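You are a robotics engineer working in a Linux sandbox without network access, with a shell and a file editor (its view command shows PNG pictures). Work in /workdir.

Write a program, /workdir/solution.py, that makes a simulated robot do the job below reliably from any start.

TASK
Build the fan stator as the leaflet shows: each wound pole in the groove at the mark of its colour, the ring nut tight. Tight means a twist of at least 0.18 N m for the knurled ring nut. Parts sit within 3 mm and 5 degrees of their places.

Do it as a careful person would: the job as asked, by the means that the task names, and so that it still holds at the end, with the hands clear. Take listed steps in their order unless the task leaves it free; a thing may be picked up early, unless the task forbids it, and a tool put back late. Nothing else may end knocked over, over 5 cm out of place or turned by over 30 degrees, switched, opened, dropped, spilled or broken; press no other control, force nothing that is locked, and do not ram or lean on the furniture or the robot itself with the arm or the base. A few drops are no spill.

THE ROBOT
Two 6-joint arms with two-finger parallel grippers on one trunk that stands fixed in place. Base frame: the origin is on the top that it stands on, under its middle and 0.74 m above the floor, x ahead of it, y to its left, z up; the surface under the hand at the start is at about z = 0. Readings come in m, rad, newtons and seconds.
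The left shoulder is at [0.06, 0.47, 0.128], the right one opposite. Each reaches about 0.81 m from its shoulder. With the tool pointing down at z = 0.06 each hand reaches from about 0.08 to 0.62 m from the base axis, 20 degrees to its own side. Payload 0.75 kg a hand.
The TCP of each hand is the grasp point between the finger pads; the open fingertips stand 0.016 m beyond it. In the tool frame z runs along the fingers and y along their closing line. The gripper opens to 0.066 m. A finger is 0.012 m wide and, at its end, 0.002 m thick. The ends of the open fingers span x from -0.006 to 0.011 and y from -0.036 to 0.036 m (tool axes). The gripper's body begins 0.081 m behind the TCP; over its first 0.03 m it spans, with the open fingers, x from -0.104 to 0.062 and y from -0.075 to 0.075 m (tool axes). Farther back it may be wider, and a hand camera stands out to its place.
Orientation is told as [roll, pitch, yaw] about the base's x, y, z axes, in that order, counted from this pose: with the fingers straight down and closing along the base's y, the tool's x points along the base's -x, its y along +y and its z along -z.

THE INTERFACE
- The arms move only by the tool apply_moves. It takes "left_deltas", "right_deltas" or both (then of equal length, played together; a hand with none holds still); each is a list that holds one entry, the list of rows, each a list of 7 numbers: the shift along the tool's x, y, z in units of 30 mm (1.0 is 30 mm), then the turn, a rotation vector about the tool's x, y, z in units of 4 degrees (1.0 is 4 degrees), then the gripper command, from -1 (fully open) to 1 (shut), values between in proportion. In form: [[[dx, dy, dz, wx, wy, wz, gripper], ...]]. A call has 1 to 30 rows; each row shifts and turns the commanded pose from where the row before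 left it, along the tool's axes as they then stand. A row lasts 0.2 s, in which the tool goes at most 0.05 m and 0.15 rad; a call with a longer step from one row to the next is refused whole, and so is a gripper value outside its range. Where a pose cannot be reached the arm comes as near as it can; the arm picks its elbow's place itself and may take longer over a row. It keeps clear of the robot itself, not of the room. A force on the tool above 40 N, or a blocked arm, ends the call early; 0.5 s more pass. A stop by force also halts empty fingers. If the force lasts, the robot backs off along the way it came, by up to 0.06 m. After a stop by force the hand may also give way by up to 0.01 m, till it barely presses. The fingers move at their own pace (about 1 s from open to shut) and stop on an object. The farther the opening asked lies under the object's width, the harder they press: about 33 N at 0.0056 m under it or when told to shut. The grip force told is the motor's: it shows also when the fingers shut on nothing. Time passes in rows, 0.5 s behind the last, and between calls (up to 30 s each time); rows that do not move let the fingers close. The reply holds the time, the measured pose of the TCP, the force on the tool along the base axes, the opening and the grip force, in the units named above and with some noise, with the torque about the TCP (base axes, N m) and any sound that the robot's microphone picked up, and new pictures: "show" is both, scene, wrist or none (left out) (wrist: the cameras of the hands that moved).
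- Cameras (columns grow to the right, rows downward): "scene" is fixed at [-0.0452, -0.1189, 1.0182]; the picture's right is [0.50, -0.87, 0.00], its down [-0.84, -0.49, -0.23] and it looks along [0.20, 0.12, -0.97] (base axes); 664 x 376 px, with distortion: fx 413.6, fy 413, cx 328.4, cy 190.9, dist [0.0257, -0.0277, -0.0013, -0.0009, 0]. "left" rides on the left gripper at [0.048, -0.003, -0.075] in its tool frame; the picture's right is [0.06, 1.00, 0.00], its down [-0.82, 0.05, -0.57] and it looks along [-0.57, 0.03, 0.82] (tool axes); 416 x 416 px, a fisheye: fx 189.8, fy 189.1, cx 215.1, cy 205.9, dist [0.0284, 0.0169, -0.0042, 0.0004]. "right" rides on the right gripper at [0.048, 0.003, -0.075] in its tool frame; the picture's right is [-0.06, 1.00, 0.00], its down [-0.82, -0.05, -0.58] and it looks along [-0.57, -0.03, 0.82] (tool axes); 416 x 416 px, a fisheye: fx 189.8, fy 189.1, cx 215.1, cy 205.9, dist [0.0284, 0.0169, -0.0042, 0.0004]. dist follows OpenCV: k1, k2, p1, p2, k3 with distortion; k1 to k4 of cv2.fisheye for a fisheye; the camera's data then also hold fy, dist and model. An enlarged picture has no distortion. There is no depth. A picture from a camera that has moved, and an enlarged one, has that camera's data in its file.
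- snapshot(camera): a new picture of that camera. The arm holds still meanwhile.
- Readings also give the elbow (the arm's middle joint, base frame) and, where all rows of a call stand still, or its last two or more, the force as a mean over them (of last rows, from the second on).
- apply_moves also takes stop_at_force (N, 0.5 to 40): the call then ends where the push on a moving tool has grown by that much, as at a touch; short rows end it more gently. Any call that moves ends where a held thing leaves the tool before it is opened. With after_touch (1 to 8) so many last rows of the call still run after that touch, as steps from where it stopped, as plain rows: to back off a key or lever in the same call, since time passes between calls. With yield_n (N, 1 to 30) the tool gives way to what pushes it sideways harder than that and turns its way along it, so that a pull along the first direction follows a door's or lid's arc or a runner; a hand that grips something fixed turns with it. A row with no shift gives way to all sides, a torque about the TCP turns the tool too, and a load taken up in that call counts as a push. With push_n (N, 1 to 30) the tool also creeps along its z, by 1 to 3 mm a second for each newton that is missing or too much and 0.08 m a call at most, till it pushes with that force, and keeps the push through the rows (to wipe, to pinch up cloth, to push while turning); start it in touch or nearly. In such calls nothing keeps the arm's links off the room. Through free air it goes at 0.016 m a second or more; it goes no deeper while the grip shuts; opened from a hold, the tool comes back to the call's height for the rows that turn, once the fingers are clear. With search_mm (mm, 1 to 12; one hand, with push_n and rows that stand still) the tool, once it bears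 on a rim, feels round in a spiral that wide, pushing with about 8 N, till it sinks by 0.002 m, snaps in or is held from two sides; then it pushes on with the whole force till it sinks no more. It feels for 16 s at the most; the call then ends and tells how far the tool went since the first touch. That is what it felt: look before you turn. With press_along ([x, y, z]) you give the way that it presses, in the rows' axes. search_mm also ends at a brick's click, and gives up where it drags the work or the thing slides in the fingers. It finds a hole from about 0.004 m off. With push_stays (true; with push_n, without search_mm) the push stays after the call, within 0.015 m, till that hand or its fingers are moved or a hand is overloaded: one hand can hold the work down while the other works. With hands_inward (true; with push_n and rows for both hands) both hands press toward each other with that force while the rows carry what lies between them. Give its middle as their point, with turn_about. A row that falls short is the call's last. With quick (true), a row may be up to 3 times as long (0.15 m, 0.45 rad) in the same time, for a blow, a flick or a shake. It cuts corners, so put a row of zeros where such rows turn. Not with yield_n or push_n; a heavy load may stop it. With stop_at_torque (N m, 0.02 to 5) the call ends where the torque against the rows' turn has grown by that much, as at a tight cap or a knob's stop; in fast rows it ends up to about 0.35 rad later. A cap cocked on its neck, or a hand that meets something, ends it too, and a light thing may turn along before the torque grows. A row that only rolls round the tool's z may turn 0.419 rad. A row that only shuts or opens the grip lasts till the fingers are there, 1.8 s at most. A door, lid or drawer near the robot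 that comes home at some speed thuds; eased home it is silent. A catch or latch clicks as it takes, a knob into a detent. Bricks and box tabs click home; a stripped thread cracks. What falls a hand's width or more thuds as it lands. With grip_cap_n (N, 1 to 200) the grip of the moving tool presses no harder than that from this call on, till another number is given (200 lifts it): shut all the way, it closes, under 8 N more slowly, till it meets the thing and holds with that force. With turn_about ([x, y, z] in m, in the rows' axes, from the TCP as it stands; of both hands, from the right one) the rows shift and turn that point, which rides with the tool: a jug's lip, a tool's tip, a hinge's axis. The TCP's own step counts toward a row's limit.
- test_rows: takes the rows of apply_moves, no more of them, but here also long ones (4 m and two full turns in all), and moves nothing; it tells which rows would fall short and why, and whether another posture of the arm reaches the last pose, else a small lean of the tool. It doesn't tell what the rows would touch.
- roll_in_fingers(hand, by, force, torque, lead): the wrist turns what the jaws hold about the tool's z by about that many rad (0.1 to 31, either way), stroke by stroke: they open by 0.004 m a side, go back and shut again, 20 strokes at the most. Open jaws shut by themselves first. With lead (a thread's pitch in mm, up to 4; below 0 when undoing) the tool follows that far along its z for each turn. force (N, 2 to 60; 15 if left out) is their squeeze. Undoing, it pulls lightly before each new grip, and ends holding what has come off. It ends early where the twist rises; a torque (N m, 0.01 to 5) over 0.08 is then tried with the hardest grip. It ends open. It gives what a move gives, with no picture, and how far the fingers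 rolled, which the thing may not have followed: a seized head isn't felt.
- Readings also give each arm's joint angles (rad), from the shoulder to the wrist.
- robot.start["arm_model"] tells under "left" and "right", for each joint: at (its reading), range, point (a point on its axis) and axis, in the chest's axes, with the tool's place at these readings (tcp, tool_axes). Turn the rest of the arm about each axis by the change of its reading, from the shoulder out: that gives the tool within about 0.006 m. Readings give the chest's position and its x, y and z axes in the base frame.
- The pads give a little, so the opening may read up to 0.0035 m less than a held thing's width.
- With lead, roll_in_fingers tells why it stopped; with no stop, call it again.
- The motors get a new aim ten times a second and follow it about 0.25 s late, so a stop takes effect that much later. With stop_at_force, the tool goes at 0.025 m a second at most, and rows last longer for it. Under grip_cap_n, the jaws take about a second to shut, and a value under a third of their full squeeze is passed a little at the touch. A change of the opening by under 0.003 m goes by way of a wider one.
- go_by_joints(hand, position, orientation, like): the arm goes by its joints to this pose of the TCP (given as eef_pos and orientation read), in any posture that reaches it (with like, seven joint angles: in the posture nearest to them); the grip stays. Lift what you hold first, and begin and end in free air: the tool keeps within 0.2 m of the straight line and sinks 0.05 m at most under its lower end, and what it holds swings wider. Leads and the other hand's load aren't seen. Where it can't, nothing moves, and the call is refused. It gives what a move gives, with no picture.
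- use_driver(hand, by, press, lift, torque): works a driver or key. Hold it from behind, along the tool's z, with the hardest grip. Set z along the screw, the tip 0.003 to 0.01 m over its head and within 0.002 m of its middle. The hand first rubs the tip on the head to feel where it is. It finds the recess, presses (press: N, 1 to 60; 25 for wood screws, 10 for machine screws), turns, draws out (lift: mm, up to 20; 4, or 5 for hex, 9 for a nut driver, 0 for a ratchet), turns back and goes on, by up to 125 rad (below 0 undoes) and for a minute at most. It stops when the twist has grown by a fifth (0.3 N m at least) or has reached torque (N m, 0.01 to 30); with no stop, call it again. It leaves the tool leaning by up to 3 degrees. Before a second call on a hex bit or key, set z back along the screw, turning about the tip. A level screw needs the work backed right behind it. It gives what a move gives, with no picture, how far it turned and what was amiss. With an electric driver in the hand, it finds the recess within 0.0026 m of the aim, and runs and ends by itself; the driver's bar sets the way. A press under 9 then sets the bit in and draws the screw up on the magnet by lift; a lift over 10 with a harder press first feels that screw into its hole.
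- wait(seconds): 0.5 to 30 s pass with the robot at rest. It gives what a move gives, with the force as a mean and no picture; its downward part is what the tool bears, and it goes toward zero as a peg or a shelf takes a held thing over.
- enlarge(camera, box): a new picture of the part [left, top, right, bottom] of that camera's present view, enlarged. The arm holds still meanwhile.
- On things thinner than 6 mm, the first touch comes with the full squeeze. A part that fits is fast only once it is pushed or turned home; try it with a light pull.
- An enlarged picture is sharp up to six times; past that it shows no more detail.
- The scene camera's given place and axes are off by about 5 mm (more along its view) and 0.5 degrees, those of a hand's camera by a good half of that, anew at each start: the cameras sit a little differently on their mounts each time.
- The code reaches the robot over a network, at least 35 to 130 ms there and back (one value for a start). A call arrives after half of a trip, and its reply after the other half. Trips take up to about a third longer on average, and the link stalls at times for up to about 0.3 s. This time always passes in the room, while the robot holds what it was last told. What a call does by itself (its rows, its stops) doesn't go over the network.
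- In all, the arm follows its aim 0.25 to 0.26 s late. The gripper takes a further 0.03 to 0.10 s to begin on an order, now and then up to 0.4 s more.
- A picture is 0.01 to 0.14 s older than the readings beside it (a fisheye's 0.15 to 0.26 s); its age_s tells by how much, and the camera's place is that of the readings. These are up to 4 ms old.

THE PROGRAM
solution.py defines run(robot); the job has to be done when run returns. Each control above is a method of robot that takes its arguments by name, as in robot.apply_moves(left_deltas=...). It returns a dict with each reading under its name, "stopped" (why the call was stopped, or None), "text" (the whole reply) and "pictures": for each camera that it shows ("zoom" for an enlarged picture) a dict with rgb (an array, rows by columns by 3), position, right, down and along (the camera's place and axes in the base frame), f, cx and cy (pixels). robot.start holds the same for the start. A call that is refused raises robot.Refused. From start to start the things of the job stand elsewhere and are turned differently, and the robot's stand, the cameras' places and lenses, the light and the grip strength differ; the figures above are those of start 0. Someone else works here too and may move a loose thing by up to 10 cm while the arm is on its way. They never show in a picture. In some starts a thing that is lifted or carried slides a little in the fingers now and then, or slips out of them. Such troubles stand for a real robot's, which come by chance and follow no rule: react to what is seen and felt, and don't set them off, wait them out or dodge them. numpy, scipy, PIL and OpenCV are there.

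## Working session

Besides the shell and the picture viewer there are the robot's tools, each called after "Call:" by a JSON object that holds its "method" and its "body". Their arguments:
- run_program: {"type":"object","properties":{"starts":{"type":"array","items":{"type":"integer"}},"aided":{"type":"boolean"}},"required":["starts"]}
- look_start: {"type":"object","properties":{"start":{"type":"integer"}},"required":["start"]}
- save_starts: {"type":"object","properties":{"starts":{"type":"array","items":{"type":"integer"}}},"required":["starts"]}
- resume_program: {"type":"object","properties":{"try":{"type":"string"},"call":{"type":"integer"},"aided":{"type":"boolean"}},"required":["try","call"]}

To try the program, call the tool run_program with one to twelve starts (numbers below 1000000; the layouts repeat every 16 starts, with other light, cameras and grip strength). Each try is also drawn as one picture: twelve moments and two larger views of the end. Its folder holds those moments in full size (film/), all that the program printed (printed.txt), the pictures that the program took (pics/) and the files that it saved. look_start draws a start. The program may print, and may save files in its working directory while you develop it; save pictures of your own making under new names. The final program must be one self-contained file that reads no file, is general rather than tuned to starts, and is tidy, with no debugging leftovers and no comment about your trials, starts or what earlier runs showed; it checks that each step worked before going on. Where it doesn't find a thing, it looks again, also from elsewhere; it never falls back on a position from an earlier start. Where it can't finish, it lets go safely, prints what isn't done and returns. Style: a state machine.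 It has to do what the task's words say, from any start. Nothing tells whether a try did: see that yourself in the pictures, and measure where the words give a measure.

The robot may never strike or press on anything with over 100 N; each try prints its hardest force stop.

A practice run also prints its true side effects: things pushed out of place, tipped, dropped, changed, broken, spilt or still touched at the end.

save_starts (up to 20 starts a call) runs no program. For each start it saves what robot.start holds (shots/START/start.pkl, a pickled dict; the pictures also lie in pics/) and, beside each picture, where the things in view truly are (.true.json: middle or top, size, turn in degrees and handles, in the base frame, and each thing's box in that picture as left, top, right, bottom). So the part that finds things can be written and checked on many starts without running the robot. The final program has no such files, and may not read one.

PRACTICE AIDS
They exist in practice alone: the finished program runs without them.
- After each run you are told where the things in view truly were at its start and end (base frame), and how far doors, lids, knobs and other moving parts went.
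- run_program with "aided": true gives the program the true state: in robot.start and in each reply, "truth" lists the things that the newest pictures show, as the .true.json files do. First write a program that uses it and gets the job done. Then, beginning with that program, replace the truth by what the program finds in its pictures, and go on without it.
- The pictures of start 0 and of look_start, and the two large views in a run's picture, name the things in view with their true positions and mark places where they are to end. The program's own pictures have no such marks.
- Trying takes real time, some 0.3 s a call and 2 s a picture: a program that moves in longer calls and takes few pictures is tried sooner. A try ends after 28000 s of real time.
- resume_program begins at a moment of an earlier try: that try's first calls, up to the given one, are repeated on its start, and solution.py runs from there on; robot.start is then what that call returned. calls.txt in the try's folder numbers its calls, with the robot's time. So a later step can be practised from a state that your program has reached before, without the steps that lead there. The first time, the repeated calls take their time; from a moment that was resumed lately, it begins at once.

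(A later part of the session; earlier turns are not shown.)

```bash
cd /workdir && ls runs | tail -5; d=$(ls -d runs/*071* | head -20); echo "$d"; for f in $(find runs -path "*071*" -name printed.txt | sort); do echo "== $f"; cat $f | cut -c1-200; done; sed -n 2280,2290p solution.py; sed -n 2342,2432p solution.py
```

```text
071_start211
071_start212
071_start213
071_start214
071_start215
runs/071_start204
runs/071_start205
runs/071_start206
runs/071_start207
runs/071_start208
runs/071_start209
runs/071_start210
runs/071_start211
runs/071_start212
runs/071_start213
runs/071_start214
runs/071_start215
== runs/071_start204/printed.txt
The stator is built, and the ring nut is tight with 0.32 N m.
== runs/071_start205/printed.txt
The left arm has no room to unfold and stays where it is.
An arm was held up: stopped in row 10 (right hand): the held thing left the tool; the commanded pose is now the measured one
The red pole has slipped out of the fingers.
An arm was held up: stopped in row 10 (right hand): the held thing left the tool; the commanded pose is now the measured one
The connection ring has slipped out of the fingers.
The stator is built, and the ring nut is tight with 0.25 N m.
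== runs/071_start206/printed.txt
The left arm has no room to unfold and stays where it is.
An arm was held up: stopped in row 10 (right hand): the held thing left the tool; the commanded pose is now the measured one
The red pole has slipped out of the fingers.
The yellow pole has slipped out of the fingers.
The stator is built, and the ring nut is tight with 0.30 N m.
== runs/071_start207/printed.txt
The yellow pole has slipped out of the fingers.
The yellow pole has slipped out of the fingers.
An arm was held up: stopped in row 10 (right hand): the held thing left the tool; the commanded pose is now the measured one
The blue pole has slipped out of the fingers.
An arm was held up: stopped in row 11 (right hand): the held thing left the tool; the commanded pose is now the measured one
The blue pole has slipped out of the fingers.
The stator is built, and the ring nut is tight with 0.29 N m.
== runs/071_start208/printed.txt
The stator is built, and the ring nut is tight with 0.29 N m.
== runs/071_start209/printed.txt
An arm was held up: stopped in row 22 (right hand): the held thing left the tool; the commanded pose is now the measured one
The ring nut has slipped out of the fingers.
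The thread has not caught the ring nut.
The stator is built, and the ring nut is tight with 0.30 N m.
== runs/071_start210/printed.txt
The stator is built, and the ring nut is tight with 0.27 N m.
== runs/071_start211/printed.txt
An arm was held up: stopped in row 10 (left hand): the held thing left the tool; the commanded pose is now the measured one
The red pole has slipped out of the fingers.
The red pole has slipped out of the fingers.
An arm was held up: stopped in row 8 (left hand): the held thing left the tool; the commanded pose is now the measured one
The blue pole has slipped out of the fingers.
An arm was held up: out of reach
The stator is built, and the ring nut is tight with 0.30 N m.
== runs/071_start212/printed.txt
The stator is built, and the ring nut is tight with 0.29 N m.
== runs/071_start213/printed.txt
The stator is built, and the ring nut is tight with 0.36 N m.
== runs/071_start214/printed.txt
The stator is built, and the ring nut is tight with 0.26 N m.
== runs/071_start215/printed.txt
An arm was held up: stopped in row 10 (left hand): the held thing left the tool; the commanded pose is now the measured one
The yellow pole has slipped out of the fingers.
An arm was held up: stopped in row 18 (right hand): the held thing left the tool; the commanded pose is now the measured one
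The yellow pole has slipped out of the fingers.
An arm was held up: stopped in row 8 (right hand): the held thing left the tool; the commanded pose is now the measured one
The yellow pole has slipped out of the fingers.
The stator is built, and the ring nut is tight with 0.22 N m.
        return next(part for part in self.bench.parts if part.kind == BRASS)

    @property
    def nut_done(self):
        """Whether the nut has an ample twist, a good one after two goes, or has had all its goes."""
        goes, twist = len(self.nut_twists), max(self.nut_twists, default=0)
        return twist > AMPLE_TWIST or goes > 1 and twist > TIGHT_TWIST + 0.03 or goes > 4

    def lift_off(self):
        """Takes back, with a light pull, a nut that the thread has not caught."""
        arm, nut = self.move.arm, self.nut
    def screw(self):
        """One stroke: back with open fingers, a look at the nut, and forward under a moderate grip."""
        arm, heights = self.move.arm, self.nut_heights
        arm.let_go(42 * MM)
        if self.off_nut() > 4 * MM:
            arm.glide(self.over_nut(arm.rolled), 0.005, free=False)
        arm.roll(STROKE_START - arm.rolled, 0.41, rest=2)
        height = self.nut_height()
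        if height is None:
            return self.release
        if len(heights) > 30:
            return self.give_up("the ring nut does not go down")
        heights.append(height)
        self.nut.seat = inverse(self.bench.hub) @ self.nut.frame
        arm.close_in(self.over_nut())
        if len(heights) > 5 and (max(heights[-6:]) < 2.5 * MM or min(heights[-6:]) > 9.5 * MM):
            return self.lift_off
        arm.grip(0, grip_cap_n=18)
        if abs(arm.opening - 27 * MM) > 3 * MM:
            return self.release
        if abs(apply(inverse(arm.tool), self.nut.middle)[0]) > 5.5 * MM:
            return self.screw
        if height > 10 * MM:
            arm.roll(STROKE, 0.3, push_n=3)
            return self.screw
        if height > 3 * MM:
            return self.tighten if arm.roll(STROKE, 0.19, stop_at_torque=0.12) else self.screw
        return self.tighten if arm.roll(STROKE - 1, 0.1, stop_at_torque=0.12) else self.screw

    def tighten(self):
        """Grips afresh and hard, and turns in small steps till the wrist feels the twist or the pads slip."""
        arm, twist = self.move.arm, 0.0
        if arm.rolled > STROKE_START + STROKE - 0.9:
            return self.screw
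        arm.let_go(36 * MM)
        arm.close_in(self.over_nut(arm.rolled))
        arm.grip(0, grip_cap_n=200)
        width = arm.opening
        for _ in range(18):
            arm.roll(0.03, 0.05)
            if arm.opening < width - 0.6 * MM:
                break
            twist = max(twist, arm.torque[2] - WRIST_FRICTION)
            if twist > AMPLE_TWIST:
                break
        else:
            arm.roll(0.4, 0.05, stop_at_torque=AMPLE_TWIST)
        arm.synchronise()
        if twist > 0.12:
            self.nut_twists.append(twist)
            self.nut_heights = []
        if not self.nut_done:
            return self.screw
        self.withdraw(arm, 42 * MM)
        self.nut.seat = shift(NUT_SEAT * Z)
        return self.inspect

    # ------------------------------------------------------------ ends

    def inspect(self):
        """Looks over all that is on the hub, before the ring goes on and at the end."""
        arm, fitted = self.move.arm, [part for part in self.bench.parts if part.seat is not None]
        self.inspections += 1
        misfits = {}
        for whim in range(3):
            doubtful = [part for part in fitted if part not in misfits or misfits[part][0] > 3 * MM]
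            if doubtful and self.overlook(arm, apply(self.bench.hub, HUB_TOP * Z), 0.17, whim) and self.lookout.spot_hub(arm):
                misfits.update(self.lookout.seatings(arm, doubtful))
        twists = {part: twist for part, (height, twist) in misfits.items() if part.shape is POLE and height < 4 * MM}
        for part, twist in twists.items():
            if abs(twist) > MOST_SKEW and self.inspections < 9:
                move = self.planner.direct(part, part.frame, [[part.seat]])[0]
                if move:
                    untwist = nudged(np.eye(4), np.r_[0, 0, 0, -twist * Z], DOVETAIL)
                    self.move = move._replace(grasp=move.grasp._replace(frame=untwist @ move.grasp.frame))
                    return self.straighten
        if not self.nut_done:
            for part in fitted:
                if part not in twists and len(twists) > 5:
                    part.seat = None
            return self.choose
        faults = [part for part in fitted if part not in misfits or misfits[part][0] > 4 * MM or abs(misfits[part][1]) > 5 * DEG]
        self.park(arm)
        for part in faults:
            print(f"Not done: a {part.name} does not show square on its seat.")
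        if max(self.nut_twists) < TIGHT_TWIST:
            print(f"Not done: the fingers slip on the ring nut at {max(self.nut_twists):.2f} N m.")
        elif not faults:
            print(f"The stator is built, and the ring nut is tight with {max(self.nut_twists):.2f} N m.")
        return None
```

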